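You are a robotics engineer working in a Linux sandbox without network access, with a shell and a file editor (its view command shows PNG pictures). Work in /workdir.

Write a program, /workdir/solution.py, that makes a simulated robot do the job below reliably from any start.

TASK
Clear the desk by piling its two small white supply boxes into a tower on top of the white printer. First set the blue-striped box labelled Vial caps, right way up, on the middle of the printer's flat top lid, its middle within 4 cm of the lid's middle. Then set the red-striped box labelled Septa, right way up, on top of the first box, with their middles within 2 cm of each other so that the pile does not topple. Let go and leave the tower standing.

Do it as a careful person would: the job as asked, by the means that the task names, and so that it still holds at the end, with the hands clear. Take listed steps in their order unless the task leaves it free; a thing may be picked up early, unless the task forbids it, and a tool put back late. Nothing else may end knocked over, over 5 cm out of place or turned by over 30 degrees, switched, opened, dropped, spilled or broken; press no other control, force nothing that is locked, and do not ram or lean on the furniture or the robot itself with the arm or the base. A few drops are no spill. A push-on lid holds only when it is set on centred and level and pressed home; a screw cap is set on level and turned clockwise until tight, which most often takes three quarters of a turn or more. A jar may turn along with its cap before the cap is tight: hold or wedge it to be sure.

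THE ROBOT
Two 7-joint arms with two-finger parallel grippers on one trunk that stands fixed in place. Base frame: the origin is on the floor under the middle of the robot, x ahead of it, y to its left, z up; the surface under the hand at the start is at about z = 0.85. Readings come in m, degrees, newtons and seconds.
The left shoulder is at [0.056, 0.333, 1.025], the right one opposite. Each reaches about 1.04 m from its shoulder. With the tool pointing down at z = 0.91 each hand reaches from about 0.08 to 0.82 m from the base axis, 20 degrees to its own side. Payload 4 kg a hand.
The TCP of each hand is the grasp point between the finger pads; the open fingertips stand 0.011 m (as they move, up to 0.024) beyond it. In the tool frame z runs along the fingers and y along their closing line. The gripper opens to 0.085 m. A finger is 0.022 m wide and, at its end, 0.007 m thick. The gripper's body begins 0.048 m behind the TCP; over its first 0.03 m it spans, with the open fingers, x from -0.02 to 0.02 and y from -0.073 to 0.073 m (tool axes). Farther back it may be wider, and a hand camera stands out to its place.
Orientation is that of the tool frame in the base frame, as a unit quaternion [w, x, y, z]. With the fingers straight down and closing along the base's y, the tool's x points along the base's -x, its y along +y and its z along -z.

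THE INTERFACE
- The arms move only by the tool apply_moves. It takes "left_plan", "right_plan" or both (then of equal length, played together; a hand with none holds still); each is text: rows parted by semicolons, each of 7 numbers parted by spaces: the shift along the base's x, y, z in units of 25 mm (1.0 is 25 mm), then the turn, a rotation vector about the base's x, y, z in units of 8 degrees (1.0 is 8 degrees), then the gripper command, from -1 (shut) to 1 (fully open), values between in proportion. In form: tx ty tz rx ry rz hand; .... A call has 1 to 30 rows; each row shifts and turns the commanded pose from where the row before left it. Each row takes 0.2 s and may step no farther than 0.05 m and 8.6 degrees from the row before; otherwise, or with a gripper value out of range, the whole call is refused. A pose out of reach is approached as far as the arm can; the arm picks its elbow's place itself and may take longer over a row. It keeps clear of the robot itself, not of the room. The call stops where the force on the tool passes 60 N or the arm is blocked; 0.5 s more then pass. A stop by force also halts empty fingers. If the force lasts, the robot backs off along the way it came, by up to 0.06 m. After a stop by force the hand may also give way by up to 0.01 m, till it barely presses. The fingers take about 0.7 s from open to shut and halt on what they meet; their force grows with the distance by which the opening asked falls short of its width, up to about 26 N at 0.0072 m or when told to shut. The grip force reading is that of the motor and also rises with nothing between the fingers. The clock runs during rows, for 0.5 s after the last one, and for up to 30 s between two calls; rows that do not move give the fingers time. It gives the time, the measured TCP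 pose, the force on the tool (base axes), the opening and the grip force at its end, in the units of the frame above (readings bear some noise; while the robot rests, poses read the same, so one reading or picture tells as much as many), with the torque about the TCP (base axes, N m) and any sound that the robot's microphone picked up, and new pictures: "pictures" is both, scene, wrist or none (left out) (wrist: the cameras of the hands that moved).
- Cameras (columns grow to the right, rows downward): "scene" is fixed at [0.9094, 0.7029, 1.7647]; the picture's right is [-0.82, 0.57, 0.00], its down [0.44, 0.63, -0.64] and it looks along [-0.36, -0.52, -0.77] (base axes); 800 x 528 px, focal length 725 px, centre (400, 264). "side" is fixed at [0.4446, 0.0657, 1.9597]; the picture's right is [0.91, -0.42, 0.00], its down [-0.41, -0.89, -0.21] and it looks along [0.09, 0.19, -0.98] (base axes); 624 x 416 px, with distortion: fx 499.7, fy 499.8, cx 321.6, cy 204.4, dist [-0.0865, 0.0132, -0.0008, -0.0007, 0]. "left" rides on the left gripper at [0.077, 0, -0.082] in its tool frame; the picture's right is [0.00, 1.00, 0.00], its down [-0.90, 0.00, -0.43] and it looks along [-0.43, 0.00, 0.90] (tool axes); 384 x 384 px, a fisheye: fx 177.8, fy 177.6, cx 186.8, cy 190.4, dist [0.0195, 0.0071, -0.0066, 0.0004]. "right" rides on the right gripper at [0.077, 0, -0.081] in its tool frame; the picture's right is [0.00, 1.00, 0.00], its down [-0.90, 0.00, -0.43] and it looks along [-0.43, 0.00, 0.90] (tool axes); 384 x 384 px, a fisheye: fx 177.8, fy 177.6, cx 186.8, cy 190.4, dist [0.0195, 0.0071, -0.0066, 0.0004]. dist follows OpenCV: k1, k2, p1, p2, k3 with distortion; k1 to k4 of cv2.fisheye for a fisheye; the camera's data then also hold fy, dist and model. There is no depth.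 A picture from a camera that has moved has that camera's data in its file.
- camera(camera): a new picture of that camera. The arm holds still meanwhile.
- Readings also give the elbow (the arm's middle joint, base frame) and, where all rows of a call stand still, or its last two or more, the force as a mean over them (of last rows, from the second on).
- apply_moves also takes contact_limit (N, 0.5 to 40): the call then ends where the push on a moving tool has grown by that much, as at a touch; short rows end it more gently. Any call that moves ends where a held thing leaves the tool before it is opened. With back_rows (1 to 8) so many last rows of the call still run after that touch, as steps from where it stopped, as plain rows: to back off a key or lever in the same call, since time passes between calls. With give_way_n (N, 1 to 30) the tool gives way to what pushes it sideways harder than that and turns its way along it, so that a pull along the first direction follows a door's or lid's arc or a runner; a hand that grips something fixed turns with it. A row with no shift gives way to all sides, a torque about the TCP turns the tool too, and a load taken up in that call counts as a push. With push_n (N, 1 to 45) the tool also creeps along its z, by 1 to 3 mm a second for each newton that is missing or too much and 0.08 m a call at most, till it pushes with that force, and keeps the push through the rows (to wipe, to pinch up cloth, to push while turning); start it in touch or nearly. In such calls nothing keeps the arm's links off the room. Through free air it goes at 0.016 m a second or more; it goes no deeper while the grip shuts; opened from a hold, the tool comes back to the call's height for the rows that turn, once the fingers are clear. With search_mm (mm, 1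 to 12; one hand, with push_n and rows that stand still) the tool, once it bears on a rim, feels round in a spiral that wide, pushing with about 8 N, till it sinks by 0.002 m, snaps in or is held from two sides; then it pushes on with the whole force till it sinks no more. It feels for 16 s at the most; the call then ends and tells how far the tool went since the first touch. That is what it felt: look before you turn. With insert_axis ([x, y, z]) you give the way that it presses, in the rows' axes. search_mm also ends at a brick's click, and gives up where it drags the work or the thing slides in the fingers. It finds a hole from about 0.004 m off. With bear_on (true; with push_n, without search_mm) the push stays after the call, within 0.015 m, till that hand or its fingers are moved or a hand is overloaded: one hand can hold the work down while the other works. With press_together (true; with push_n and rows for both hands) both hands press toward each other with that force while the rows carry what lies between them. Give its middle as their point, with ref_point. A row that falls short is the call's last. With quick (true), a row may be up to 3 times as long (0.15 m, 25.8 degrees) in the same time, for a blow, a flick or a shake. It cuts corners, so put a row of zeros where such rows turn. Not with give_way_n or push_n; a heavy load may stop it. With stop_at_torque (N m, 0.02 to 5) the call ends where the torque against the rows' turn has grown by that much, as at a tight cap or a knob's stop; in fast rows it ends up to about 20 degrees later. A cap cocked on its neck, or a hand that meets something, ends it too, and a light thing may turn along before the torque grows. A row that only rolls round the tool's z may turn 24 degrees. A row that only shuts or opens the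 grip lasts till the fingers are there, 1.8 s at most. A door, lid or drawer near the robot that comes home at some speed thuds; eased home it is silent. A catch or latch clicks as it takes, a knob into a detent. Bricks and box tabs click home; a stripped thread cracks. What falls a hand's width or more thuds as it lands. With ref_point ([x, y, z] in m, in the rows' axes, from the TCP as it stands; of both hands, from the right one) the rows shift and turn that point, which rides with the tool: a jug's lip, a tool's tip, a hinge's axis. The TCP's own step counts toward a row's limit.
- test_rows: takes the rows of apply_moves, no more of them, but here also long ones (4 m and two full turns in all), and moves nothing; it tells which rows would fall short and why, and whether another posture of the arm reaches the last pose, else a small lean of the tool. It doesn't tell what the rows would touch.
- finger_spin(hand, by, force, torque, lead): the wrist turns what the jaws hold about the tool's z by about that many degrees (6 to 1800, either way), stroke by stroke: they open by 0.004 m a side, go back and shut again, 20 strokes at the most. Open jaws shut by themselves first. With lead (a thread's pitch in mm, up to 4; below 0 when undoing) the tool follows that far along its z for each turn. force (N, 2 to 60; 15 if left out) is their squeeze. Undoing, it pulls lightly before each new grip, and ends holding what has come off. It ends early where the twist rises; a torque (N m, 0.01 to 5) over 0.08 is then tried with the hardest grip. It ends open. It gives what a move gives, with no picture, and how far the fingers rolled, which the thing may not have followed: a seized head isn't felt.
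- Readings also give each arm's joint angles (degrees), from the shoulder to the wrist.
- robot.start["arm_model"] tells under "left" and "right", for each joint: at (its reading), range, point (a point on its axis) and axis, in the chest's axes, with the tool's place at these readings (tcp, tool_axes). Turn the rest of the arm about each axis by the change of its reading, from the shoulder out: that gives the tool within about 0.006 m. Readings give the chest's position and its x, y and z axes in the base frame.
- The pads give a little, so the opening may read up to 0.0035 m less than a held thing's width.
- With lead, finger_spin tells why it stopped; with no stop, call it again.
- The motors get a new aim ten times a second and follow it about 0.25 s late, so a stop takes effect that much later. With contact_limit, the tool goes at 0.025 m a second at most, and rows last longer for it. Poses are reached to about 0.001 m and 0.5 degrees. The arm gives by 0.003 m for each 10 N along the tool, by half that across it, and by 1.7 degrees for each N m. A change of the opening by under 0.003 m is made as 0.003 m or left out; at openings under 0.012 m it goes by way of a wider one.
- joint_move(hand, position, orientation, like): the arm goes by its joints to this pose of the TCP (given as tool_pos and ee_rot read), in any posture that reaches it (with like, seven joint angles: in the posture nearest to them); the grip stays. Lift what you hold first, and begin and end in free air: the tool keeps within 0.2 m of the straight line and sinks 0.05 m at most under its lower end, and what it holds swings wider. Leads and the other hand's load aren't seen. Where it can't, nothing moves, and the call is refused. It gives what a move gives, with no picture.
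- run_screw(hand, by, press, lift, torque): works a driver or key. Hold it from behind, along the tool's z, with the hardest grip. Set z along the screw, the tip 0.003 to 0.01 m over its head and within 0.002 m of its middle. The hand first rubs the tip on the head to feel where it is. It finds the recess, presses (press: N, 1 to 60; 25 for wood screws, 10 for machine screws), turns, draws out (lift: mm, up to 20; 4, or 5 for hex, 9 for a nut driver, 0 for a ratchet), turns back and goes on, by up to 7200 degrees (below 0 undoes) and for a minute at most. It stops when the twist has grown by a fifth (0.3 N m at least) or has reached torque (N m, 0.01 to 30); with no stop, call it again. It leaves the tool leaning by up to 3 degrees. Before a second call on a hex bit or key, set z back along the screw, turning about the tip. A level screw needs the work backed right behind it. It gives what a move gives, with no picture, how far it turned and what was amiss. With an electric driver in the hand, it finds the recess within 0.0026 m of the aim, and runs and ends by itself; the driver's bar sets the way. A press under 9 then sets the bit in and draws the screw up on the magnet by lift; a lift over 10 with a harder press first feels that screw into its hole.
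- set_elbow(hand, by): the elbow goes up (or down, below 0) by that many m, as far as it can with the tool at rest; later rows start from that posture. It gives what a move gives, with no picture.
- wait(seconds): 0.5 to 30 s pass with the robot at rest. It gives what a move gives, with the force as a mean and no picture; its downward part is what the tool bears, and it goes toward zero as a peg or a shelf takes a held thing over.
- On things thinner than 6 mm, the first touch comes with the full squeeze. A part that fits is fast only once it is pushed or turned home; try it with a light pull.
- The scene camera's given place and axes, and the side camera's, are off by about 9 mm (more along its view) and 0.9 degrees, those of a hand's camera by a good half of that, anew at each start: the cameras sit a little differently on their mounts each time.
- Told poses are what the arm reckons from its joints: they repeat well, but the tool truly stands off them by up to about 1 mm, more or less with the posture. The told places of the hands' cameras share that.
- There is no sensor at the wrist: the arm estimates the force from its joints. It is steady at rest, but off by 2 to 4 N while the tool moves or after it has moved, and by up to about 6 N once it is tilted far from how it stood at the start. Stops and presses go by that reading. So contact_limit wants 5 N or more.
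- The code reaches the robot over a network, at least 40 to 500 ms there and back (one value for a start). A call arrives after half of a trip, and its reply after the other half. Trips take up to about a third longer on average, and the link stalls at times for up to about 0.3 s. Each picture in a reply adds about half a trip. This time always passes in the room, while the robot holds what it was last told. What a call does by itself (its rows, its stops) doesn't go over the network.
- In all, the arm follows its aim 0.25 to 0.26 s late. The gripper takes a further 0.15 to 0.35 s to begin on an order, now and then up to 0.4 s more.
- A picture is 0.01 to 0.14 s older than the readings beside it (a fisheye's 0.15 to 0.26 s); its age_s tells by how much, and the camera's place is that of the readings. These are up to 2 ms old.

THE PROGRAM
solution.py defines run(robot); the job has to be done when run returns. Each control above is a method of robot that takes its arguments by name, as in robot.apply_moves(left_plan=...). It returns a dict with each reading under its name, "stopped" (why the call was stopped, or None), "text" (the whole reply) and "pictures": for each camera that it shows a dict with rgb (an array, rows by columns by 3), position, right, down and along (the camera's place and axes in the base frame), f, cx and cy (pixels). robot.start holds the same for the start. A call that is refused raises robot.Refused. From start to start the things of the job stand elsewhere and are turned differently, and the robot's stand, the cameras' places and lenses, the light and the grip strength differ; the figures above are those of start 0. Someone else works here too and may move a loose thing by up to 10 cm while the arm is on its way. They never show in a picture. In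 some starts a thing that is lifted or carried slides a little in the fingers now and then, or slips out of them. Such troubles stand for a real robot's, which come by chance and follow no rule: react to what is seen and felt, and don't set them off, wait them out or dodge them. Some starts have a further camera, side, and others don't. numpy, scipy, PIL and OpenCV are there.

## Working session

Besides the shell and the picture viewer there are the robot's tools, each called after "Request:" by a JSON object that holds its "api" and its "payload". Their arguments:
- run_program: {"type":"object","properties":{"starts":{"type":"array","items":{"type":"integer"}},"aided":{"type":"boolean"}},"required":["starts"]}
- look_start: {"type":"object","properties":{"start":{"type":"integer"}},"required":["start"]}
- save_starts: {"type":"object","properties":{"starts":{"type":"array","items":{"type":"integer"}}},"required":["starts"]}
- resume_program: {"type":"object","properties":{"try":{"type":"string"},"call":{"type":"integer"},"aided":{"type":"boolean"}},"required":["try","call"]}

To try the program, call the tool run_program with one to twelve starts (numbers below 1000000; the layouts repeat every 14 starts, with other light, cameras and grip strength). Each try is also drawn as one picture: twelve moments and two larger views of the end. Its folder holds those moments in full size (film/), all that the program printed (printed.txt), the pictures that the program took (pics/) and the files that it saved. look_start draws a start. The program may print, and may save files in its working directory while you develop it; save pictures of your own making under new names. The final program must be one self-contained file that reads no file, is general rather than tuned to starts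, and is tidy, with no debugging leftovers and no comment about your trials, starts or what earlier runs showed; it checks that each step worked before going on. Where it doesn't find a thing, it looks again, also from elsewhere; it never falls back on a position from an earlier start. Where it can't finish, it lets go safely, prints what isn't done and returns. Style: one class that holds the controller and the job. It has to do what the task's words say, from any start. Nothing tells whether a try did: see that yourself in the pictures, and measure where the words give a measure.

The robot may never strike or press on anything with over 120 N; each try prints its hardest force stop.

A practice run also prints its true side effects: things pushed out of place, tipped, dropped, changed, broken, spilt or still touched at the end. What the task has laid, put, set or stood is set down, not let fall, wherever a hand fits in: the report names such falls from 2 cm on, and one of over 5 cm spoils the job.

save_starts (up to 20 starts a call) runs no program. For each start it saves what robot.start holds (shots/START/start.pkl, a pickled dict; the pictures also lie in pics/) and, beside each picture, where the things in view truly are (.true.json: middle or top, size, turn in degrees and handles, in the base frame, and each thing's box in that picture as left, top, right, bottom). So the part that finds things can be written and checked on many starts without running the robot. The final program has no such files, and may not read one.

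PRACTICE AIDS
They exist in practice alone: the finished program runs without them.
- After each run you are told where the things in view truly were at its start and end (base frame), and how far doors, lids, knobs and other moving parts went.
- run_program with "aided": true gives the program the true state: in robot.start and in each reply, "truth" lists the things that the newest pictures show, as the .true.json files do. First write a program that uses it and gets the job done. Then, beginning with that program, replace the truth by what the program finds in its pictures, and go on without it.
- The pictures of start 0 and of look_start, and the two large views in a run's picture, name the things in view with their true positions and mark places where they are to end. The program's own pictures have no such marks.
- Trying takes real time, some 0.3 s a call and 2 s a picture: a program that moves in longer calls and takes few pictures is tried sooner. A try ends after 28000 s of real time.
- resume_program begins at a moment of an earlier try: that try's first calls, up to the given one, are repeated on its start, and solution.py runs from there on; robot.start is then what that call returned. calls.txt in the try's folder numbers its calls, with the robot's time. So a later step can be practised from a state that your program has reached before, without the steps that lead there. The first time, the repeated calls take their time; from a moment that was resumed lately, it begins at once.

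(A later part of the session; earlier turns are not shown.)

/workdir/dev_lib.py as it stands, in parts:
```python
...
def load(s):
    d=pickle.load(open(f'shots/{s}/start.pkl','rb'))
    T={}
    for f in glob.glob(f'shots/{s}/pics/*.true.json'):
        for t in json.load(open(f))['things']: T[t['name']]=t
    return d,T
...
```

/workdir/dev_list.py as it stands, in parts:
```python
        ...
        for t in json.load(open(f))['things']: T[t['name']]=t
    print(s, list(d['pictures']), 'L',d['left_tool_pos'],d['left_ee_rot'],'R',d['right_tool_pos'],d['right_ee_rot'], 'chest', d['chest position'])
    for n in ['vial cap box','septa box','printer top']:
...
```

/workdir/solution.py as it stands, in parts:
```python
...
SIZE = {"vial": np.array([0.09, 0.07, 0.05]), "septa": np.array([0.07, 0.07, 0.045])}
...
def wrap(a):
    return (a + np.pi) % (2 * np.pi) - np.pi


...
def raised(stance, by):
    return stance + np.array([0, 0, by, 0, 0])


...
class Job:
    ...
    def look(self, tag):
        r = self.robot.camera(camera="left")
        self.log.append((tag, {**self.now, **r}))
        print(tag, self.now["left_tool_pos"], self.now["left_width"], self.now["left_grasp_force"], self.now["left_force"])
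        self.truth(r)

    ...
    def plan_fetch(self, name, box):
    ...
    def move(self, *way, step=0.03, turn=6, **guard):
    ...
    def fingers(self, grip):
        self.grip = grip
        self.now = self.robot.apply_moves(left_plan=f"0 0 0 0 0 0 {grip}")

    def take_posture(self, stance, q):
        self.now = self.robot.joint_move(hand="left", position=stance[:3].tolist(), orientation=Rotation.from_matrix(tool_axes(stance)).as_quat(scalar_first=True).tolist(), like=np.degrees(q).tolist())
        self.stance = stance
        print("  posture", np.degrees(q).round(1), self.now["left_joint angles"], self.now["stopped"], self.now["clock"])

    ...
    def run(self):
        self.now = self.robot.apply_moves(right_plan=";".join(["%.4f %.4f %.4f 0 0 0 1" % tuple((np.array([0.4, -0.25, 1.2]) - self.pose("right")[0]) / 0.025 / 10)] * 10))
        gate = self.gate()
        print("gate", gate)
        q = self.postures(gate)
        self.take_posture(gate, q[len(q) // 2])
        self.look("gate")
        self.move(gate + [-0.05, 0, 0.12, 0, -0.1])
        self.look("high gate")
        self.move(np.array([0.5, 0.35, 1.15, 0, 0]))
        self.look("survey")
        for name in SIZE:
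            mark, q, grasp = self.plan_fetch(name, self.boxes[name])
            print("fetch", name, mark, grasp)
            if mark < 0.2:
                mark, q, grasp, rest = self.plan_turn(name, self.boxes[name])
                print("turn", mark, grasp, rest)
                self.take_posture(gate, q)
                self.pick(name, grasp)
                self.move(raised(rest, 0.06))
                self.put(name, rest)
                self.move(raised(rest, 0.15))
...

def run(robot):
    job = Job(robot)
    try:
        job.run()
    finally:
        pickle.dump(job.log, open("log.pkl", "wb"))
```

```bash
cd /workdir; for s in 4 1 0; do echo == $s; grep -v "move err" runs/003_start$s/printed.txt | awk '/truth/{printf "%s", " |" substr($0,9,50); next}{printf "\n%s", substr($0,1,150)}' | grep -E "around|gripped|lifted|carried|posture|STOP|touch|down|fetch|turn"; done
cat > dev_show.py <<'E'
import pickle,sys,cv2,numpy as np
L=pickle.load(open(sys.argv[1]+'/log.pkl','rb')); ims=[]
sel=sys.argv[4:]
sc=float(sys.argv[3])
for tag,r in L:
    if 'left' not in r.get('pictures',{}): continue
    if sel and not any(tag.startswith(s) for s in sel): continue
    im=cv2.resize(r['pictures']['left']['rgb'][:,:,::-1],None,fx=sc,fy=sc,interpolation=cv2.INTER_CUBIC); cv2.putText(im,tag,(5,18),0,0.6,(0,255,255),2); ims.append(im)
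cols=int(1920//ims[0].shape[1])
while len(ims)%cols: ims.append(ims[0]*0)
cv2.imwrite(sys.argv[2],np.vstack([np.hstack(ims[i:i+cols]) for i in range(0,len(ims),cols)]))
E
python3 dev_show.py runs/003_start1 view/a.png 1 gate high survey above near gripped carried before over opened off back
```

```text
== 4
  posture [ 3.  14.6 -1.5 92.   1.  22.5 -0.7] [4.6, 14.6, 0.6, 91.7, -1.2, 23.0, 1.4] None 11.8
fetch vial 1.1384396371241123 [0.5390616  0.37073871 0.884      1.37881011 0.89011792]
  posture [-26.4  19.3 -42.   90.9  36.5  26.5 -29.4] [-27.3, 19.7, -43.5, 90.6, 37.9, 27.2, -30.4] None 23.5
around vial [0.5386, 0.3714, 0.8836] 0.0851 0.0 [0.8, 1.6, 0.2] | vial [0.543, 0.391, 0.875] -101.0 0 | septa [0.491, 0.202, 0.872] -83.0 0
gripped vial [0.5387, 0.3712, 0.8846] 0.0683 29.4 [0.0, 1.9, 3.0] | vial [0.543, 0.391, 0.875] -101.0 0 | septa [0.491, 0.202, 0.872] -83.0 0
lifted vial [0.539, 0.3707, 0.9435] 0.0683 29.8 [1.0, 1.1, -0.3] | vial [0.544, 0.391, 0.933] -101.0 0 | septa [0.491, 0.202, 0.872] -83.0 0
carried vial [0.7059, 0.2811, 1.1474] 0.0683 29.8 [-0.6, -0.2, 0.3] | vial [0.727, 0.28, 1.138] 176.0 0 | septa [0.491, 0.202, 0.872] -83.0 0
STOPPED stopped in row 11 (left hand): the force on the tool changed by as much as was asked; the commanded pose now lies on the row's line, as far al
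touch at 0.01100000000000012
down vial [0.9244, 0.2639, 1.073] 0.0683 29.0 [-0.9, 0.3, 3.4] | vial [0.946, 0.263, 1.057] 176.0 6 | septa [0.491, 0.202, 0.872] -83.0 0
fetch septa 1.1040013671215552 [ 0.48970325  0.2125612   0.8785     -1.44862328  0.89011792]
  posture [ 36.4  16.7  42.9  93.1 -34.4  26.2  28.6] [34.9, 16.3, 40.7, 93.3, -33.0, 25.6, 27.5] None 73.7
around septa [0.49, 0.2127, 0.8785] 0.0851 0.0 [-1.3, 1.9, 0.3] | vial [0.944, 0.263, 1.053] 175.0 0 | septa [0.491, 0.202, 0.872] -83.0 0
gripped septa [0.4899, 0.2129, 0.879] 0.0683 29.8 [-1.3, 1.8, 3.0] | vial [0.944, 0.263, 1.053] 175.0 0 | septa [0.492, 0.202, 0.872] -83.0 0
lifted septa [0.4886, 0.2127, 0.9374] 0.0683 29.6 [-1.0, 0.6, 0.4] | vial [0.944, 0.263, 1.053] 175.0 0 | septa [0.491, 0.201, 0.931] -83.0 1
carried septa [0.7057, 0.281, 1.1479] 0.0683 29.4 [-1.0, 0.8, 1.4] | vial [0.944, 0.263, 1.053] 175.0 0 | septa [0.718, 0.28, 1.143] -5.0 1
STOPPED stopped in row 12 (left hand): the force on the tool changed by as much as was asked; the commanded pose now lies on the row's line, as far al
touch at 0.0038000000000002476
down septa [0.9334, 0.2644, 1.1108] 0.0683 29.6 [0.2, -0.3, 3.5] | vial [0.944, 0.263, 1.053] 175.0 0 | septa [0.946, 0.264, 1.101] -4.0 0
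== 1
  posture [-0.8 10.5 -1.7 91.3 -0.5 35.2  1.1] [-0.3, 10.4, -1.2, 91.6, -0.6, 34.9, 1.0] None 11.9
fetch vial -0.4097565713753619 [0.37941203 0.54163028 0.884      0.06981317 0.75049158]
turn 1.4190354473232312 [0.399      0.543      0.884      0.06981317 0.17453293] [ 0.399       0.543       0.884      -1.02110597  0.17453293]
  posture [-39.2  17.  -52.9  90.   28.4  38.5 -21.4] [-37.3, 16.5, -50.2, 89.7, 26.4, 38.6, -19.8] None 20.0
around vial [0.3986, 0.5431, 0.8839] 0.0851 0.0 [-0.6, 0.4, -1.0] | vial [0.399, 0.543, 0.875] -176.0 0 | septa [0.424, 0.262, 0.872] -68.0 0
gripped vial [0.3985, 0.5429, 0.8858] 0.0664 37.6 [-1.1, 0.0, 2.4] | vial [0.399, 0.543, 0.875] -176.0 0 | septa [0.424, 0.262, 0.872] -68.0 0
lifted vial [0.3988, 0.5433, 0.9431] 0.0661 37.8 [-1.3, -0.2, -2.1] | vial [0.4, 0.543, 0.932] -176.0 0 | septa [0.424, 0.262, 0.872] -68.0 0
STOPPED stopped in row 11 (left hand): the force on the tool changed by as much as was asked; the commanded pose now lies on the row's line, as far al
touch at 0.0018000000000000238
down vial [0.3989, 0.5429, 0.8858] 0.0661 37.2 [-0.1, -0.2, 0.1] | vial [0.399, 0.542, 0.875] 121.0 0 | septa [0.424, 0.262, 0.872] -68.0 0
turned [0.3986, 0.5424, 1.0344] 0.0848 0.1 [-1.3, 1.0, -0.3] | vial [0.399, 0.542, 0.875] 121.0 0 | septa [0.424, 0.262, 0.872] -68.0 0
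fetch vial 1.4394720218387151 [0.40911319 0.52516883 0.884      2.11184839 0.75049158]
  posture [-31.8  14.5 -41.6  90.3  20.2  36.8 -15.2] [-31.4, 14.6, -41.2, 89.7, 20.0, 37.5, -15.0] None 46.4
around vial [0.4089, 0.5256, 0.884] 0.0848 0.0 [-0.8, -1.3, 0.1] | vial [0.399, 0.542, 0.875] 121.0 0 | septa [0.424, 0.262, 0.872] -68.0 0
gripped vial [0.4091, 0.5255, 0.8845] 0.0655 39.4 [-1.8, -0.7, 2.5] | vial [0.399, 0.543, 0.875] 121.0 0 | septa [0.424, 0.262, 0.872] -68.0 0
lifted vial [0.4086, 0.5251, 0.9442] 0.0655 39.4 [-0.7, -3.3, -1.7] | vial [0.398, 0.542, 0.935] 122.0 1 | septa [0.424, 0.262, 0.872] -68.0 0
carried vial [0.6548, 0.3191, 1.1482] 0.0652 38.3 [-2.4, -2.6, -2.1] | vial [0.675, 0.318, 1.139] -2.0 1 | septa [0.424, 0.262, 0.872] -68.0 0
STOPPED stopped in row 15 (left hand): the force on the tool changed by as much as was asked; the commanded pose now lies on the row's line, as far al
touch at 0.0009000000000001229
down vial [0.8754, 0.3131, 1.0629] 0.0652 38.0 [-3.1, -1.7, -0.3] | vial [0.896, 0.312, 1.053] -2.0 0 | septa [0.424, 0.262, 0.872] -68.0 0
fetch septa 1.028159318806387 [0.42760964 0.25306584 0.8785     1.95476876 0.75049158]
  posture [-12.1  11.3 -15.6  90.9   5.8  35.3  -3.9] [-11.7, 11.3, -15.3, 90.6, 6.0, 35.7, -4.3] None 81.4
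around septa [0.4279, 0.2526, 0.878] 0.0851 0.1 [-2.3, -2.3, -1.1] | vial [0.896, 0.312, 1.053] -2.0 0 | septa [0.424, 0.262, 0.872] -68.0 0
gripped septa [0.428, 0.2525, 0.8795] 0.0635 35.3 [-1.9, -1.4, 0.9] | vial [0.896, 0.312, 1.053] -2.0 0 | septa [0.424, 0.263, 0.872] -68.0 0
lifted septa [0.4276, 0.2531, 0.9387] 0.0635 35.4 [-1.2, -0.4, -0.5] | vial [0.896, 0.312, 1.053] -2.0 0 | septa [0.423, 0.264, 0.931] -69.0 0
carried septa [0.6557, 0.3198, 1.147] 0.0635 36.1 [-5.5, -2.1, -0.5] | vial [0.896, 0.312, 1.053] -2.0 0 | septa [0.667, 0.319, 1.14] 179.0 0
STOPPED stopped in row 16 (left hand): the force on the tool changed by as much as was asked; the commanded pose now lies on the row's line, as far al
touch at 0.000700000000000145
down septa [0.8857, 0.3134, 1.1077] 0.0635 35.8 [-3.1, 0.0, 0.2] | vial [0.895, 0.312, 1.053] -2.0 0 | septa [0.897, 0.313, 1.1] 178.0 0
== 0
  posture [ 2.   7.6 -2.9 90.4  0.2 46.   0.3] [-2.1, 7.8, -7.5, 90.3, 1.4, 46.0, -0.7] None 11.4
fetch vial 1.3720793853679907 [0.34584218 0.40068489 0.884      2.0943951  0.62831853]
  posture [ 2.   7.6 -2.9 90.4  0.2 46.   0.3] [1.9, 7.7, -2.9, 90.1, 0.0, 46.5, 0.5] None 20.5
around vial [0.3702, 0.4593, 0.884] 0.0853 0.1 [0.7, -0.9, 4.1] | vial [0.359, 0.474, 0.875] 127.0 0 | septa [0.427, 0.237, 0.872] -176.0 0
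gripped vial [0.3699, 0.4592, 0.8846] 0.0683 25.8 [0.7, -1.3, 6.1] | vial [0.359, 0.474, 0.875] 127.0 0 | septa [0.427, 0.237, 0.872] -176.0 0
lifted vial [0.3697, 0.46, 0.9432] 0.0683 25.3 [0.3, 0.2, 0.5] | vial [0.358, 0.475, 0.933] 127.0 0 | septa [0.427, 0.237, 0.872] -176.0 0
carried vial [0.606, 0.2849, 1.1481] 0.0683 26.0 [-0.6, -0.6, -0.7] | vial [0.624, 0.283, 1.134] -5.0 4 | septa [0.427, 0.237, 0.872] -176.0 0
STOPPED stopped in row 11 (left hand): the force on the tool changed by as much as was asked; the commanded pose now lies on the row's line, as far al
touch at 0.007600000000000273
down vial [0.8279, 0.2635, 1.0696] 0.0683 25.5 [0.2, -0.8, 1.7] | vial [0.846, 0.262, 1.056] -5.0 3 | septa [0.427, 0.237, 0.872] -176.0 0
fetch septa 1.304665374887547 [ 0.42646397  0.24466565  0.8785     -1.50098316  0.62831853]
  posture [-33.7  11.8 -47.   89.3  15.6  47.2 -11.9] [-30.7, 11.2, -42.8, 89.2, 13.4, 47.2, -9.8] None 65.6
around septa [0.4266, 0.2438, 0.8785] 0.0853 0.1 [-0.2, -1.6, 0.5] | vial [0.845, 0.262, 1.053] -5.0 0 | septa [0.427, 0.237, 0.872] -176.0 0
gripped septa [0.4266, 0.2439, 0.879] 0.0689 25.3 [0.4, -1.3, -0.6] | vial [0.845, 0.262, 1.053] -5.0 0 | septa [0.427, 0.237, 0.872] -176.0 0
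lifted septa [0.4264, 0.2452, 0.9382] 0.0672 2.1 [0.4, -0.9, -1.6] | vial [0.845, 0.262, 1.053] -5.0 0 | septa [0.428, 0.236, 0.872] -176.0 0
STOPPED stopped in row 1 (left hand): the held thing left the tool; the commanded pose is now the measured one [0.4259, 0.2449, 0.9433] [0.2, -0.1, -1
carried septa [0.4259, 0.2449, 0.9433] 0.0 18.4 [0.2, -0.1, -1.7] | vial [0.845, 0.262, 1.053] -5.0 0 | septa [0.428, 0.236, 0.872] -176.0 0
STOPPED stopped in row 17 (left hand): the force on the tool changed by as much as was asked; the commanded pose now lies on the row's line, as far al
touch at -0.0034999999999998366
down septa [0.8373, 0.2624, 1.1035] 0.0 15.9 [1.5, -1.0, 4.5] | vial [0.845, 0.262, 1.053] -5.0 0 | septa [0.428, 0.236, 0.872] -176.0 0
```

View /workdir/view/a.png

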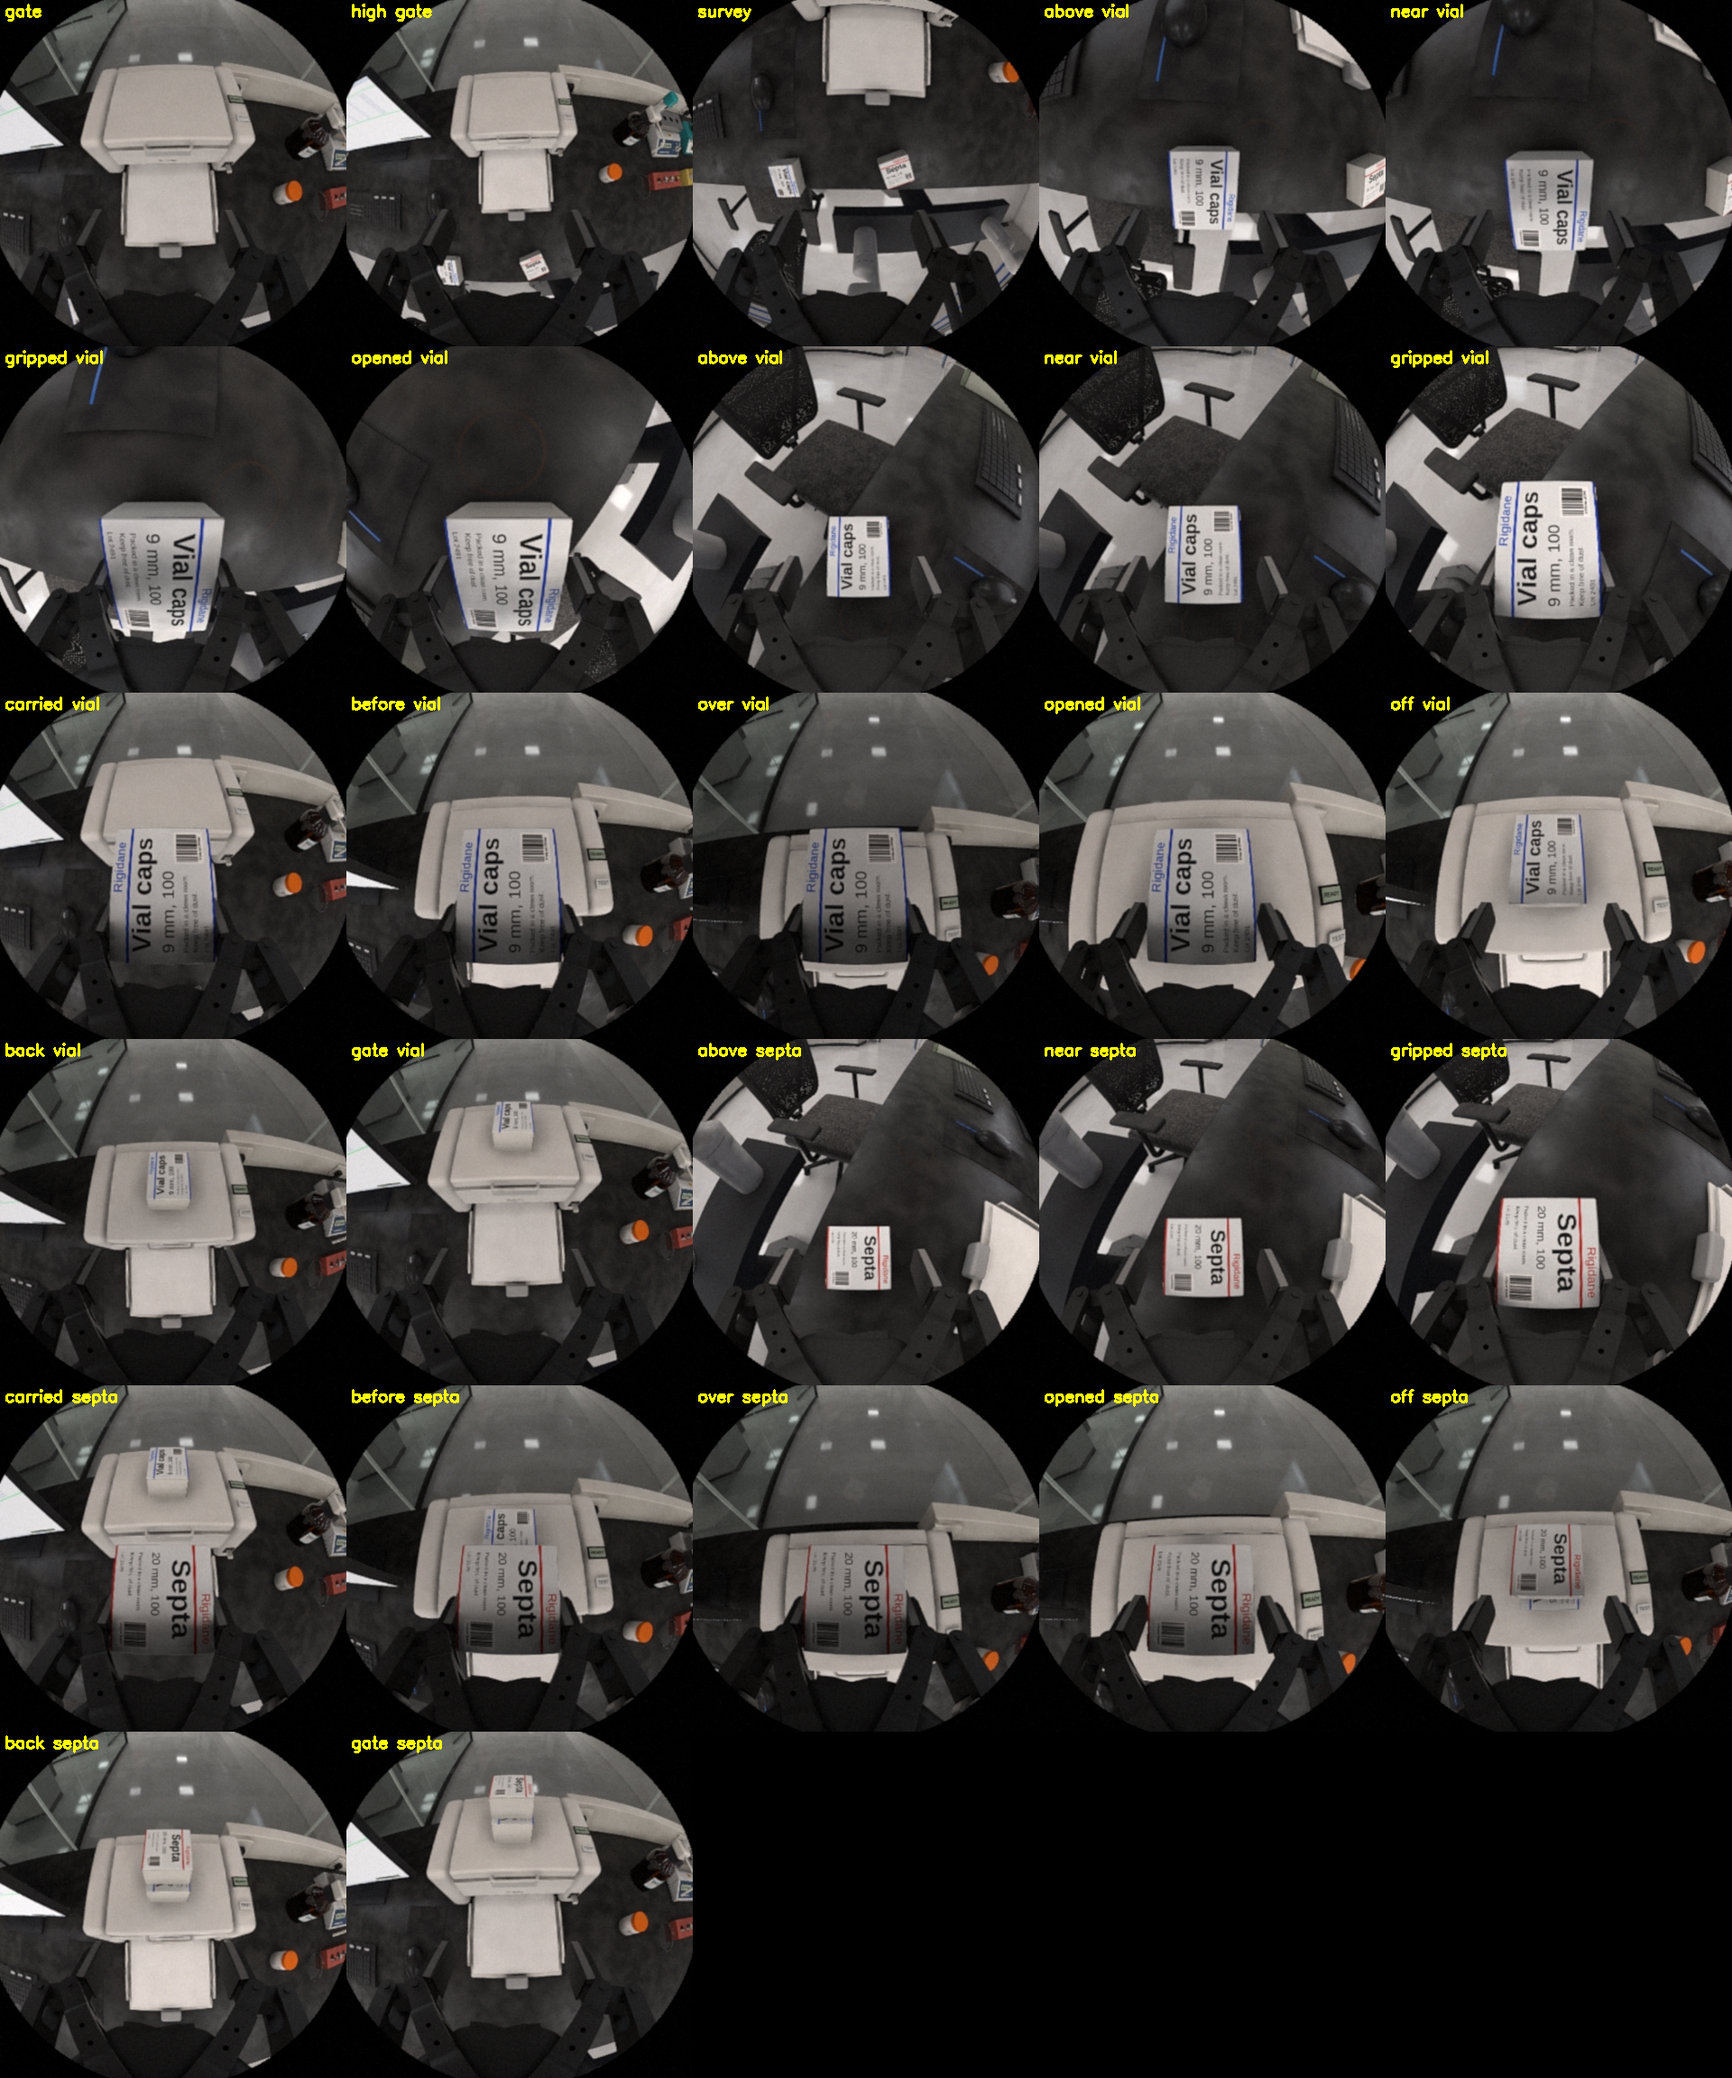

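```bash
cd /workdir; cp solution.py aided1.py; python3 - <<'E'
s=open('aided1.py').read()
i=s.index('        for name in SIZE:\n            mark, q, grasp = self.plan_fetch(name, self.boxes[name])\n            print("fetch"')
j=s.index('def run(robot)')
s=s[:i]+'''        name="septa"
        mark, q, grasp = self.plan_fetch(name, self.boxes[name])
        self.take_posture(gate, q)
        self.move(raised(grasp, 0.08))
        self.look("above")
        grasp = self.grasp(name, self.boxes[name], grasp[3] + wrap(2 * (self.boxes[name][3] - grasp[3]) * 2) / 4, grasp[4])
        self.move(raised(grasp, 0.08), grasp, step=0.01)
        for w in [0.072,0.070,0.069,0.068,0.067,0.066,0.065,0.064]:
            self.fingers(w/0.085*2-1); a=self.now
            self.now=self.robot.wait(seconds=1.5); b=self.now
            print("ASK",w,a["left_width"],a["left_grasp_force"],b["left_width"],b["left_grasp_force"])
            self.fingers(1)


'''+s[j:]
s=s.replace('self.look("gate")','').replace('self.look("high gate")','').replace('self.look("survey")','')
open('solution.py','w').write(s)
E
grep -E "^(lifted|carried|before|over|low|down|opened)" -A2 runs/003_start4/printed.txt runs/003_start0/printed.txt -h | grep -E "^[a-z]+ vial|truth vial" | cut -c1-90 | head -60
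```

```text
lifted vial [0.539, 0.3707, 0.9435] 0.0683 29.8 [1.0, 1.1, -0.3]
   truth vial [0.544, 0.391, 0.933] -101.0 0
carried vial [0.7059, 0.2811, 1.1474] 0.0683 29.8 [-0.6, -0.2, 0.3]
   truth vial [0.727, 0.28, 1.138] 176.0 0
before vial [0.8448, 0.2635, 1.1472] 0.0683 30.1 [-1.4, 1.0, 1.3]
   truth vial [0.866, 0.263, 1.139] 175.0 0
over vial [0.9235, 0.2633, 1.1477] 0.0683 30.0 [-0.4, 1.7, 0.5]
   truth vial [0.944, 0.263, 1.132] 176.0 7
low vial [0.9246, 0.2636, 1.0728] 0.0683 29.5 [-0.1, 0.4, 4.6]
   truth vial [0.946, 0.263, 1.057] 176.0 6
down vial [0.9244, 0.2639, 1.073] 0.0683 29.0 [-0.9, 0.3, 3.4]
   truth vial [0.946, 0.263, 1.057] 176.0 6
opened vial [0.9246, 0.2638, 1.0718] 0.0851 0.0 [-0.1, 0.5, 1.7]
   truth vial [0.944, 0.263, 1.053] 175.0 0
   truth vial [0.944, 0.263, 1.053] 175.0 0
   truth vial [0.944, 0.263, 1.053] 175.0 0
   truth vial [0.944, 0.263, 1.053] 175.0 0
   truth vial [0.944, 0.263, 1.053] 175.0 0
   truth vial [0.944, 0.263, 1.053] 175.0 0
   truth vial [0.944, 0.263, 1.053] 175.0 0
   truth vial [0.944, 0.263, 1.053] 175.0 0
lifted vial [0.3697, 0.46, 0.9432] 0.0683 25.3 [0.3, 0.2, 0.5]
   truth vial [0.358, 0.475, 0.933] 127.0 0
carried vial [0.606, 0.2849, 1.1481] 0.0683 26.0 [-0.6, -0.6, -0.7]
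   truth vial [0.624, 0.283, 1.134] -5.0 4
before vial [0.7478, 0.2637, 1.1485] 0.0683 25.8 [-0.2, -0.4, 0.5]
   truth vial [0.766, 0.262, 1.134] -5.0 5
over vial [0.827, 0.2638, 1.1461] 0.0683 25.9 [-0.6, 0.1, 1.1]
   truth vial [0.845, 0.262, 1.133] -5.0 4
low vial [0.8266, 0.2638, 1.0713] 0.0683 25.5 [0.4, -1.6, 1.2]
   truth vial [0.845, 0.262, 1.058] -5.0 4
down vial [0.8279, 0.2635, 1.0696] 0.0683 25.5 [0.2, -0.8, 1.7]
   truth vial [0.846, 0.262, 1.056] -5.0 3
opened vial [0.8276, 0.2638, 1.0687] 0.0853 0.1 [0.2, -0.3, 0.5]
   truth vial [0.845, 0.262, 1.053] -5.0 0
   truth vial [0.845, 0.262, 1.053] -5.0 0
   truth vial [0.845, 0.262, 1.053] -5.0 0
   truth vial [0.845, 0.262, 1.053] -5.0 0
   truth vial [0.845, 0.262, 1.053] -5.0 0
   truth vial [0.845, 0.262, 1.053] -5.0 0
   truth vial [0.845, 0.262, 1.053] -5.0 0
   truth vial [0.844, 0.255, 1.053] -5.0 0
```

Request:
{"api": "run_program", "payload": {"starts": [1,0], "aided": true}}

```text
start 1: the program ran to its end; ended at 63 s after 32 calls; force stops 0; side effects: none; picture: runs/004_start1/film.png
truly, at the start (base frame, m): vial cap box middle [0.399, 0.543, 0.875], turned -176.0 degrees; printer top top [0.905, 0.312, 1.028], turned -90.0 degrees; septa box middle [0.424, 0.262, 0.872], turned -68.0 degrees
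truly, at the end (base frame, m): vial cap box middle [0.399, 0.543, 0.875], turned -176.0 degrees; printer top top [0.905, 0.312, 1.028], turned -90.0 degrees; septa box middle [0.423, 0.263, 0.872], turned -68.0 degrees; paper stack middle [0.76, 0.312, 0.861], turned -90.0 degrees; printer power switch middle [0.779, 0.169, 0.914], turned to 36.0 degrees (shut 0.0, open 36.0); mouse mat middle [0.645, 0.57, 0.851], turned -92.0 degrees; computer mouse middle [0.625, 0.587, 0.872], turned -85.0 degrees; tablet jar middle [0.71, -0.02, 0.886], turned -85.0 degrees; tablet jar cap middle [0.71, -0.02, 0.917], turned -85.0 degrees; instrument bench seventh medium drawer middle [0.534, 0.198, 0.491], slid to 0.0 (shut 0.0, open 0.38); crimp vial cap middle [0.67, -0.384, 0.926], turned -90.0 degrees; headspace vial middle [0.67, -0.288, 0.892], turned -90.0 degrees; headspace vial middle [0.67, -0.336, 0.892], turned -90.0 degrees; counting dish middle [0.655, -0.2, 0.859], turned -90.0 degrees; crimp vial middle [0.67, -0.384, 0.89], turned -90.0 degrees; headspace rack middle [0.67, -0.36, 0.867], turned -90.0 degrees
truly, parts that move: printer test key slides from 0 (shut) to 2 (open) mm: -0 at the start, -0 to -0 on the way, -0 at the end; printer lid turns from 0 (shut) to 100 (open) degrees: -0 at the start, -0 to -0 on the way, -0 at the end; printer power switch turns from 0 (shut) to 36 (open) degrees: 36 at the start, 36 to 36 on the way, 36 at the end; instrument bench seventh top drawer slides from 0 (shut) to 380 (open) mm: 0 at the start, 0 to 0 on the way, 0 at the end; instrument bench seventh medium drawer slides from 0 (shut) to 380 (open) mm: 0 at the start, 0 to 0 on the way, 0 at the end
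   truth vial [0.399, 0.543, 0.875] -176.0 0
   truth septa [0.424, 0.262, 0.872] -68.0 0
gate [ 0.65509745  0.31897981  1.148      -0.02792285  0.75049158]
  posture [-0.8 10.5 -1.7 91.3 -0.5 35.2  1.1] [-0.3, 10.4, -1.2, 91.6, -0.6, 34.9, 1.0] None 11.9
  move err [ 0.5 -0.3  0.2 -0.1 -0.2] [0.1, 7.3, -0.8, 69.3, -0.3, 66.3, 0.8] 13.5
  move err [-0.3  0.2  0.6 -0.2  0.3] [-2.3, 17.4, 0.8, 66.4, -0.3, 95.9, 3.2] 15.5
  posture [-12.1  11.3 -15.6  90.9   5.8  35.3  -3.9] [-10.8, 11.2, -14.1, 90.8, 5.3, 35.6, -3.5] None 19.4
  move err [-0.4 -0.6 -0.6 -0.   0.2] [47.3, 39.7, 26.6, 85.8, 13.5, 89.0, -137.7] 24.0
above [0.4272, 0.2525, 0.9579] 0.0851 0.2 [-0.8, -3.1, -2.3]
   truth vial [0.399, 0.543, 0.875] -176.0 0
   truth septa [0.424, 0.262, 0.872] -68.0 0
  move err [-0.3  0.   0.1 -0.2  0.4] [46.3, 46.8, 25.5, 89.5, 10.9, 79.5, -139.7] 26.5
ASK 0.072 0.0724 0.1 0.0724 0.1
ASK 0.07 0.0704 0.1 0.0704 0.1
ASK 0.069 0.07 1.2 0.07 1.7
ASK 0.068 0.0691 14.1 0.0684 1.2
ASK 0.067 0.0684 2.8 0.0684 3.1
ASK 0.066 0.068 5.9 0.068 6.7
ASK 0.065 0.0677 11.0 0.0677 11.4
ASK 0.064 0.0677 15.3 0.0677 14.8

start 0: the program ran to its end; ended at 70 s after 32 calls; force stops 0; side effects: none; picture: runs/004_start0/film.png
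truly, at the start (base frame, m): vial cap box middle [0.337, 0.416, 0.875], turned 120.0 degrees; printer top top [0.855, 0.262, 1.028], turned -90.0 degrees; septa box middle [0.427, 0.237, 0.872], turned -176.0 degrees; tablet jar cap middle [0.66, -0.07, 0.917], turned -85.0 degrees; tablet jar middle [0.66, -0.07, 0.886], turned -85.0 degrees; printer test key middle [0.79, 0.119, 1.03], slid to -0.0 (shut 0.0, open 0.002); printer power switch middle [0.729, 0.119, 0.914], turned to 36.0 degrees (shut 0.0, open 36.0); bottle-top dispenser piston middle [0.82, -0.19, 1.143], slid to -0.0 (shut 0.0, open 0.02); computer mouse middle [0.575, 0.537, 0.872], turned -85.0 degrees
truly, at the end (base frame, m): vial cap box middle [0.337, 0.416, 0.875], turned 120.0 degrees; printer top top [0.855, 0.262, 1.028], turned -90.0 degrees; septa box middle [0.427, 0.236, 0.872], turned -176.0 degrees; paper stack middle [0.71, 0.262, 0.861], turned -90.0 degrees; mouse mat middle [0.595, 0.52, 0.851], turned -92.0 degrees; computer mouse middle [0.575, 0.537, 0.872], turned -85.0 degrees; printer power switch middle [0.729, 0.119, 0.914], turned to 36.0 degrees (shut 0.0, open 36.0); headspace vial middle [0.62, -0.338, 0.892], turned -90.0 degrees; tablet jar middle [0.66, -0.07, 0.886], turned -85.0 degrees; tablet jar cap middle [0.66, -0.07, 0.917], turned -85.0 degrees; crimp vial cap middle [0.62, -0.434, 0.926], turned -90.0 degrees; counting dish middle [0.605, -0.25, 0.859], turned -90.0 degrees; headspace vial middle [0.62, -0.386, 0.892], turned -90.0 degrees; printer test key middle [0.79, 0.119, 1.03], slid to -0.0 (shut 0.0, open 0.002); crimp vial middle [0.62, -0.434, 0.89], turned -90.0 degrees; bottle-top dispenser piston middle [0.82, -0.19, 1.143], slid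 to -0.0 (shut 0.0, open 0.02)
truly, parts that move: printer test key slides from 0 (shut) to 2 (open) mm: -0 at the start, -0 to -0 on the way, -0 at the end; printer power switch turns from 0 (shut) to 36 (open) degrees: 36 at the start, 36 to 36 on the way, 36 at the end; bottle-top dispenser piston slides from 0 (shut) to 20 (open) mm: -0 at the start, -0 to -0 on the way, -0 at the end; printer lid turns from 0 (shut) to 100 (open) degrees: -0 at the start, -0 to -0 on the way, -0 at the end; instrument bench seventh top drawer slides from 0 (shut) to 380 (open) mm: 0 at the start, 0 to 0 on the way, 0 at the end
   truth vial [0.337, 0.416, 0.875] 120.0 0
   truth septa [0.427, 0.237, 0.872] -176.0 0
gate [ 0.60598836  0.2842082   1.148      -0.08895005  0.62831853]
  posture [ 2.   7.6 -2.9 90.4  0.2 46.   0.3] [0.9, 7.6, -3.9, 90.5, 0.0, 46.0, 0.5] None 11.4
  move err [-0.2 -0.3  0.2  0.1  0. ] [2.1, 5.7, -3.8, 67.3, 1.0, 76.7, -0.7] 13.2
  move err [ 0.   0.3  0.6 -0.2  0. ] [-3.3, 17.7, -0.3, 66.0, -0.3, 96.3, 3.1] 15.2
  posture [-33.7  11.8 -47.   89.3  15.6  47.2 -11.9] [-31.5, 11.5, -44.1, 89.0, 14.3, 47.5, -10.7] None 18.8
  move err [-1.   0.6 -0.9  0.1  0.4] [-63.4, 41.0, -74.3, 112.9, 4.3, 47.8, 79.3] 22.6
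above [0.4255, 0.2453, 0.9576] 0.0853 0.0 [-0.4, -1.2, 0.5]
   truth vial [0.337, 0.416, 0.875] 120.0 0
   truth septa [0.427, 0.237, 0.872] -176.0 0
  move err [-0.1 -0.5  0.2  0.1  0.1] [-57.0, 48.0, -64.7, 118.0, 10.4, 36.2, 80.0] 25.8
ASK 0.072 0.0724 0.1 0.0724 0.1
ASK 0.07 0.0705 0.2 0.0705 0.1
ASK 0.069 0.0699 1.2 0.0699 1.7
ASK 0.068 0.0697 4.1 0.0697 4.2
ASK 0.067 0.0697 4.8 0.0697 4.4
ASK 0.066 0.0691 9.2 0.0691 9.6
ASK 0.065 0.0691 12.3 0.0691 12.1
ASK 0.064 0.0691 14.9 0.0691 14.9
```

```bash
cd /workdir; python3 - <<'E'
s=open('solution.py').read()
i=s.index('        for w in [0.072')
j=s.index('def run(robot)')
s=s[:i]+'''        G=lambda w:w/0.085*2-1
        for mode in ["two"]*3+["ramp"]*3+["direct"]*3+["two"]:
            if mode=="two":
                self.fingers(G(0.073)); self.fingers(G(0.0625))
            elif mode=="ramp":
                self.fingers(G(0.073))
                self.now=self.robot.apply_moves(left_plan=";".join(f"0 0 0 0 0 0 {G(w):.4f}" for w in [0.070,0.070,0.070,0.0665,0.0665,0.0665,0.0625,0.0625]))
            else: self.fingers(G(0.0625))
            a=self.now
            self.now=self.robot.wait(seconds=1.5); b=self.now
            print("ASK",mode,a["left_width"],a["left_grasp_force"],b["left_width"],b["left_grasp_force"])
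            self.fingers(1)


'''+s[j:]
open('solution.py','w').write(s)
E
```

```text
(no output)
```

Request:
{"api": "run_program", "payload": {"starts": [1,4], "aided": true}}

```text
start 1: the program ran to its end; ended at 89 s after 45 calls; force stops 0; side effects: none; picture: runs/005_start1/film.png
truly, at the start (base frame, m): vial cap box middle [0.399, 0.543, 0.875], turned -176.0 degrees; printer top top [0.905, 0.312, 1.028], turned -90.0 degrees; septa box middle [0.424, 0.262, 0.872], turned -68.0 degrees
truly, at the end (base frame, m): vial cap box middle [0.399, 0.543, 0.875], turned -176.0 degrees; printer top top [0.905, 0.312, 1.028], turned -90.0 degrees; septa box middle [0.423, 0.266, 0.872], turned -68.0 degrees; paper stack middle [0.76, 0.312, 0.861], turned -90.0 degrees; printer power switch middle [0.779, 0.169, 0.914], turned to 36.0 degrees (shut 0.0, open 36.0); mouse mat middle [0.645, 0.57, 0.851], turned -92.0 degrees; computer mouse middle [0.625, 0.587, 0.872], turned -85.0 degrees; tablet jar middle [0.71, -0.02, 0.886], turned -85.0 degrees; tablet jar cap middle [0.71, -0.02, 0.917], turned -85.0 degrees; instrument bench seventh medium drawer middle [0.534, 0.198, 0.491], slid to 0.0 (shut 0.0, open 0.38); crimp vial cap middle [0.67, -0.384, 0.926], turned -90.0 degrees; headspace vial middle [0.67, -0.288, 0.892], turned -90.0 degrees; headspace vial middle [0.67, -0.336, 0.892], turned -90.0 degrees; counting dish middle [0.655, -0.2, 0.859], turned -90.0 degrees; crimp vial middle [0.67, -0.384, 0.89], turned -90.0 degrees; headspace rack middle [0.67, -0.36, 0.867], turned -90.0 degrees
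truly, parts that move: printer test key slides from 0 (shut) to 2 (open) mm: -0 at the start, -0 to -0 on the way, -0 at the end; printer lid turns from 0 (shut) to 100 (open) degrees: -0 at the start, -0 to -0 on the way, -0 at the end; printer power switch turns from 0 (shut) to 36 (open) degrees: 36 at the start, 36 to 36 on the way, 36 at the end; instrument bench seventh top drawer slides from 0 (shut) to 380 (open) mm: 0 at the start, 0 to 0 on the way, 0 at the end; instrument bench seventh medium drawer slides from 0 (shut) to 380 (open) mm: 0 at the start, 0 to 0 on the way, 0 at the end
   truth vial [0.399, 0.543, 0.875] -176.0 0
   truth septa [0.424, 0.262, 0.872] -68.0 0
gate [ 0.65509745  0.31897981  1.148      -0.02792285  0.75049158]
  posture [-0.8 10.5 -1.7 91.3 -0.5 35.2  1.1] [-0.5, 10.5, -1.2, 91.3, -0.9, 35.2, 1.2] None 11.8
  move err [-1.  -0.2  0.6 -0.2  0.2] [0.0, 6.8, -0.9, 70.1, -0.3, 65.6, 1.0] 13.5
  move err [ 0.2 -0.1  0.5  0.   0. ] [-2.3, 17.7, 0.8, 66.0, -0.3, 96.3, 3.0] 15.7
  posture [-12.1  11.3 -15.6  90.9   5.8  35.3  -3.9] [-10.0, 11.2, -13.3, 90.5, 5.1, 36.0, -3.6] None 19.6
  move err [-0.5 -0.7 -0.6 -0.2  0.4] [47.3, 39.8, 26.5, 85.7, 13.5, 89.2, -137.5] 24.3
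above [0.4271, 0.2524, 0.9579] 0.0851 0.1 [-1.3, -2.3, -1.1]
   truth vial [0.399, 0.543, 0.875] -176.0 0
   truth septa [0.424, 0.262, 0.872] -68.0 0
  move err [-0.2  0.   0.  -0.1  0.1] [46.4, 46.6, 25.5, 89.7, 10.9, 79.1, -139.9] 26.8
ASK two 0.068 30.5 0.068 24.1
ASK two 0.0684 25.1 0.0684 24.4
ASK two 0.0684 24.5 0.0684 25.1
ASK ramp 0.068 23.4 0.068 23.5
ASK ramp 0.068 24.5 0.068 23.4
ASK ramp 0.068 24.7 0.068 24.3
ASK direct 0.068 22.4 0.068 22.9
ASK direct 0.068 23.1 0.068 22.7
ASK direct 0.068 22.9 0.068 22.7
ASK two 0.068 22.7 0.068 23.1

start 4: the program ran to its end; ended at 103 s after 45 calls; force stops 0; side effects: none; picture: runs/005_start4/film.png
truly, at the start (base frame, m): vial cap box middle [0.543, 0.391, 0.875], turned -101.0 degrees; printer top top [0.955, 0.262, 1.028], turned -90.0 degrees; septa box middle [0.491, 0.202, 0.872], turned -83.0 degrees
truly, at the end (base frame, m): vial cap box middle [0.543, 0.391, 0.875], turned -101.0 degrees; printer top top [0.955, 0.262, 1.028], turned -90.0 degrees; septa box middle [0.492, 0.199, 0.872], turned -83.0 degrees; instrument bench seventh top drawer middle [0.595, 0.148, 0.69], slid to 0.0 (shut 0.0, open 0.38); paper stack middle [0.81, 0.262, 0.861], turned -90.0 degrees; printer power switch middle [0.829, 0.119, 0.914], turned to 36.0 degrees (shut 0.0, open 36.0); mouse mat middle [0.695, 0.52, 0.851], turned -92.0 degrees; computer mouse middle [0.675, 0.537, 0.872], turned -85.0 degrees; tablet jar middle [0.76, -0.07, 0.886], turned -85.0 degrees; tablet jar cap middle [0.76, -0.07, 0.917], turned -85.0 degrees; instrument bench seventh medium drawer middle [0.584, 0.148, 0.491], slid to 0.0 (shut 0.0, open 0.38); printer test key middle [0.89, 0.119, 1.03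], slid to -0.0 (shut 0.0, open 0.002)
truly, parts that move: printer lid turns from 0 (shut) to 100 (open) degrees: -0 at the start, -0 to -0 on the way, -0 at the end; printer test key slides from 0 (shut) to 2 (open) mm: -0 at the start, -0 to -0 on the way, -0 at the end; printer power switch turns from 0 (shut) to 36 (open) degrees: 36 at the start, 36 to 36 on the way, 36 at the end; instrument bench seventh top drawer slides from 0 (shut) to 380 (open) mm: 0 at the start, 0 to 0 on the way, 0 at the end; instrument bench seventh medium drawer slides from 0 (shut) to 380 (open) mm: 0 at the start, 0 to 0 on the way, 0 at the end
   truth vial [0.543, 0.391, 0.875] -101.0 0
   truth septa [0.491, 0.202, 0.872] -83.0 0
gate [ 0.70571007  0.28082899  1.148      -0.07538734  0.89011792]
  posture [ 3.  14.6 -1.5 92.   1.  22.5 -0.7] [5.0, 14.4, 1.0, 92.1, -0.7, 22.4, 0.7] None 11.6
  move err [ 0.2 -0.   0.2  0.1 -0.1] [5.7, 9.2, 1.2, 72.4, 0.1, 53.2, -0.4] 13.5
  move err [ 0.3 -0.3  0.7 -0.1  0.5] [-0.3, 17.3, 4.0, 66.5, -1.5, 95.7, 4.1] 16.2
  posture [ 36.4  16.7  42.9  93.1 -34.4  26.2  28.6] [34.1, 16.3, 39.7, 93.1, -32.4, 25.7, 27.3] None 21.1
  move err [ 0.4 -0.2  1.1  0.4  0.2] [-22.6, 30.2, -7.7, 108.8, -53.9, 64.2, 133.1] 25.1
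above [0.4901, 0.2124, 0.9596] 0.0851 0.1 [-0.8, 0.6, -1.2]
   truth vial [0.543, 0.391, 0.875] -101.0 0
   truth septa [0.491, 0.202, 0.872] -83.0 0
  move err [-0.4  0.  -0.4  0.  -0.3] [-23.2, 40.2, -9.0, 111.4, -56.8, 56.2, 143.2] 28.7
ASK two 0.0689 17.0 0.0689 17.1
ASK two 0.0689 17.2 0.0689 17.4
ASK two 0.0689 17.8 0.0689 17.1
ASK ramp 0.0689 17.1 0.0689 17.2
ASK ramp 0.0689 17.6 0.0689 17.8
ASK ramp 0.0689 17.9 0.0689 17.8
ASK direct 0.0689 17.1 0.0689 16.8
ASK direct 0.0689 16.7 0.0689 17.4
ASK direct 0.0689 17.4 0.0689 17.0
ASK two 0.0689 17.6 0.0689 17.4
```

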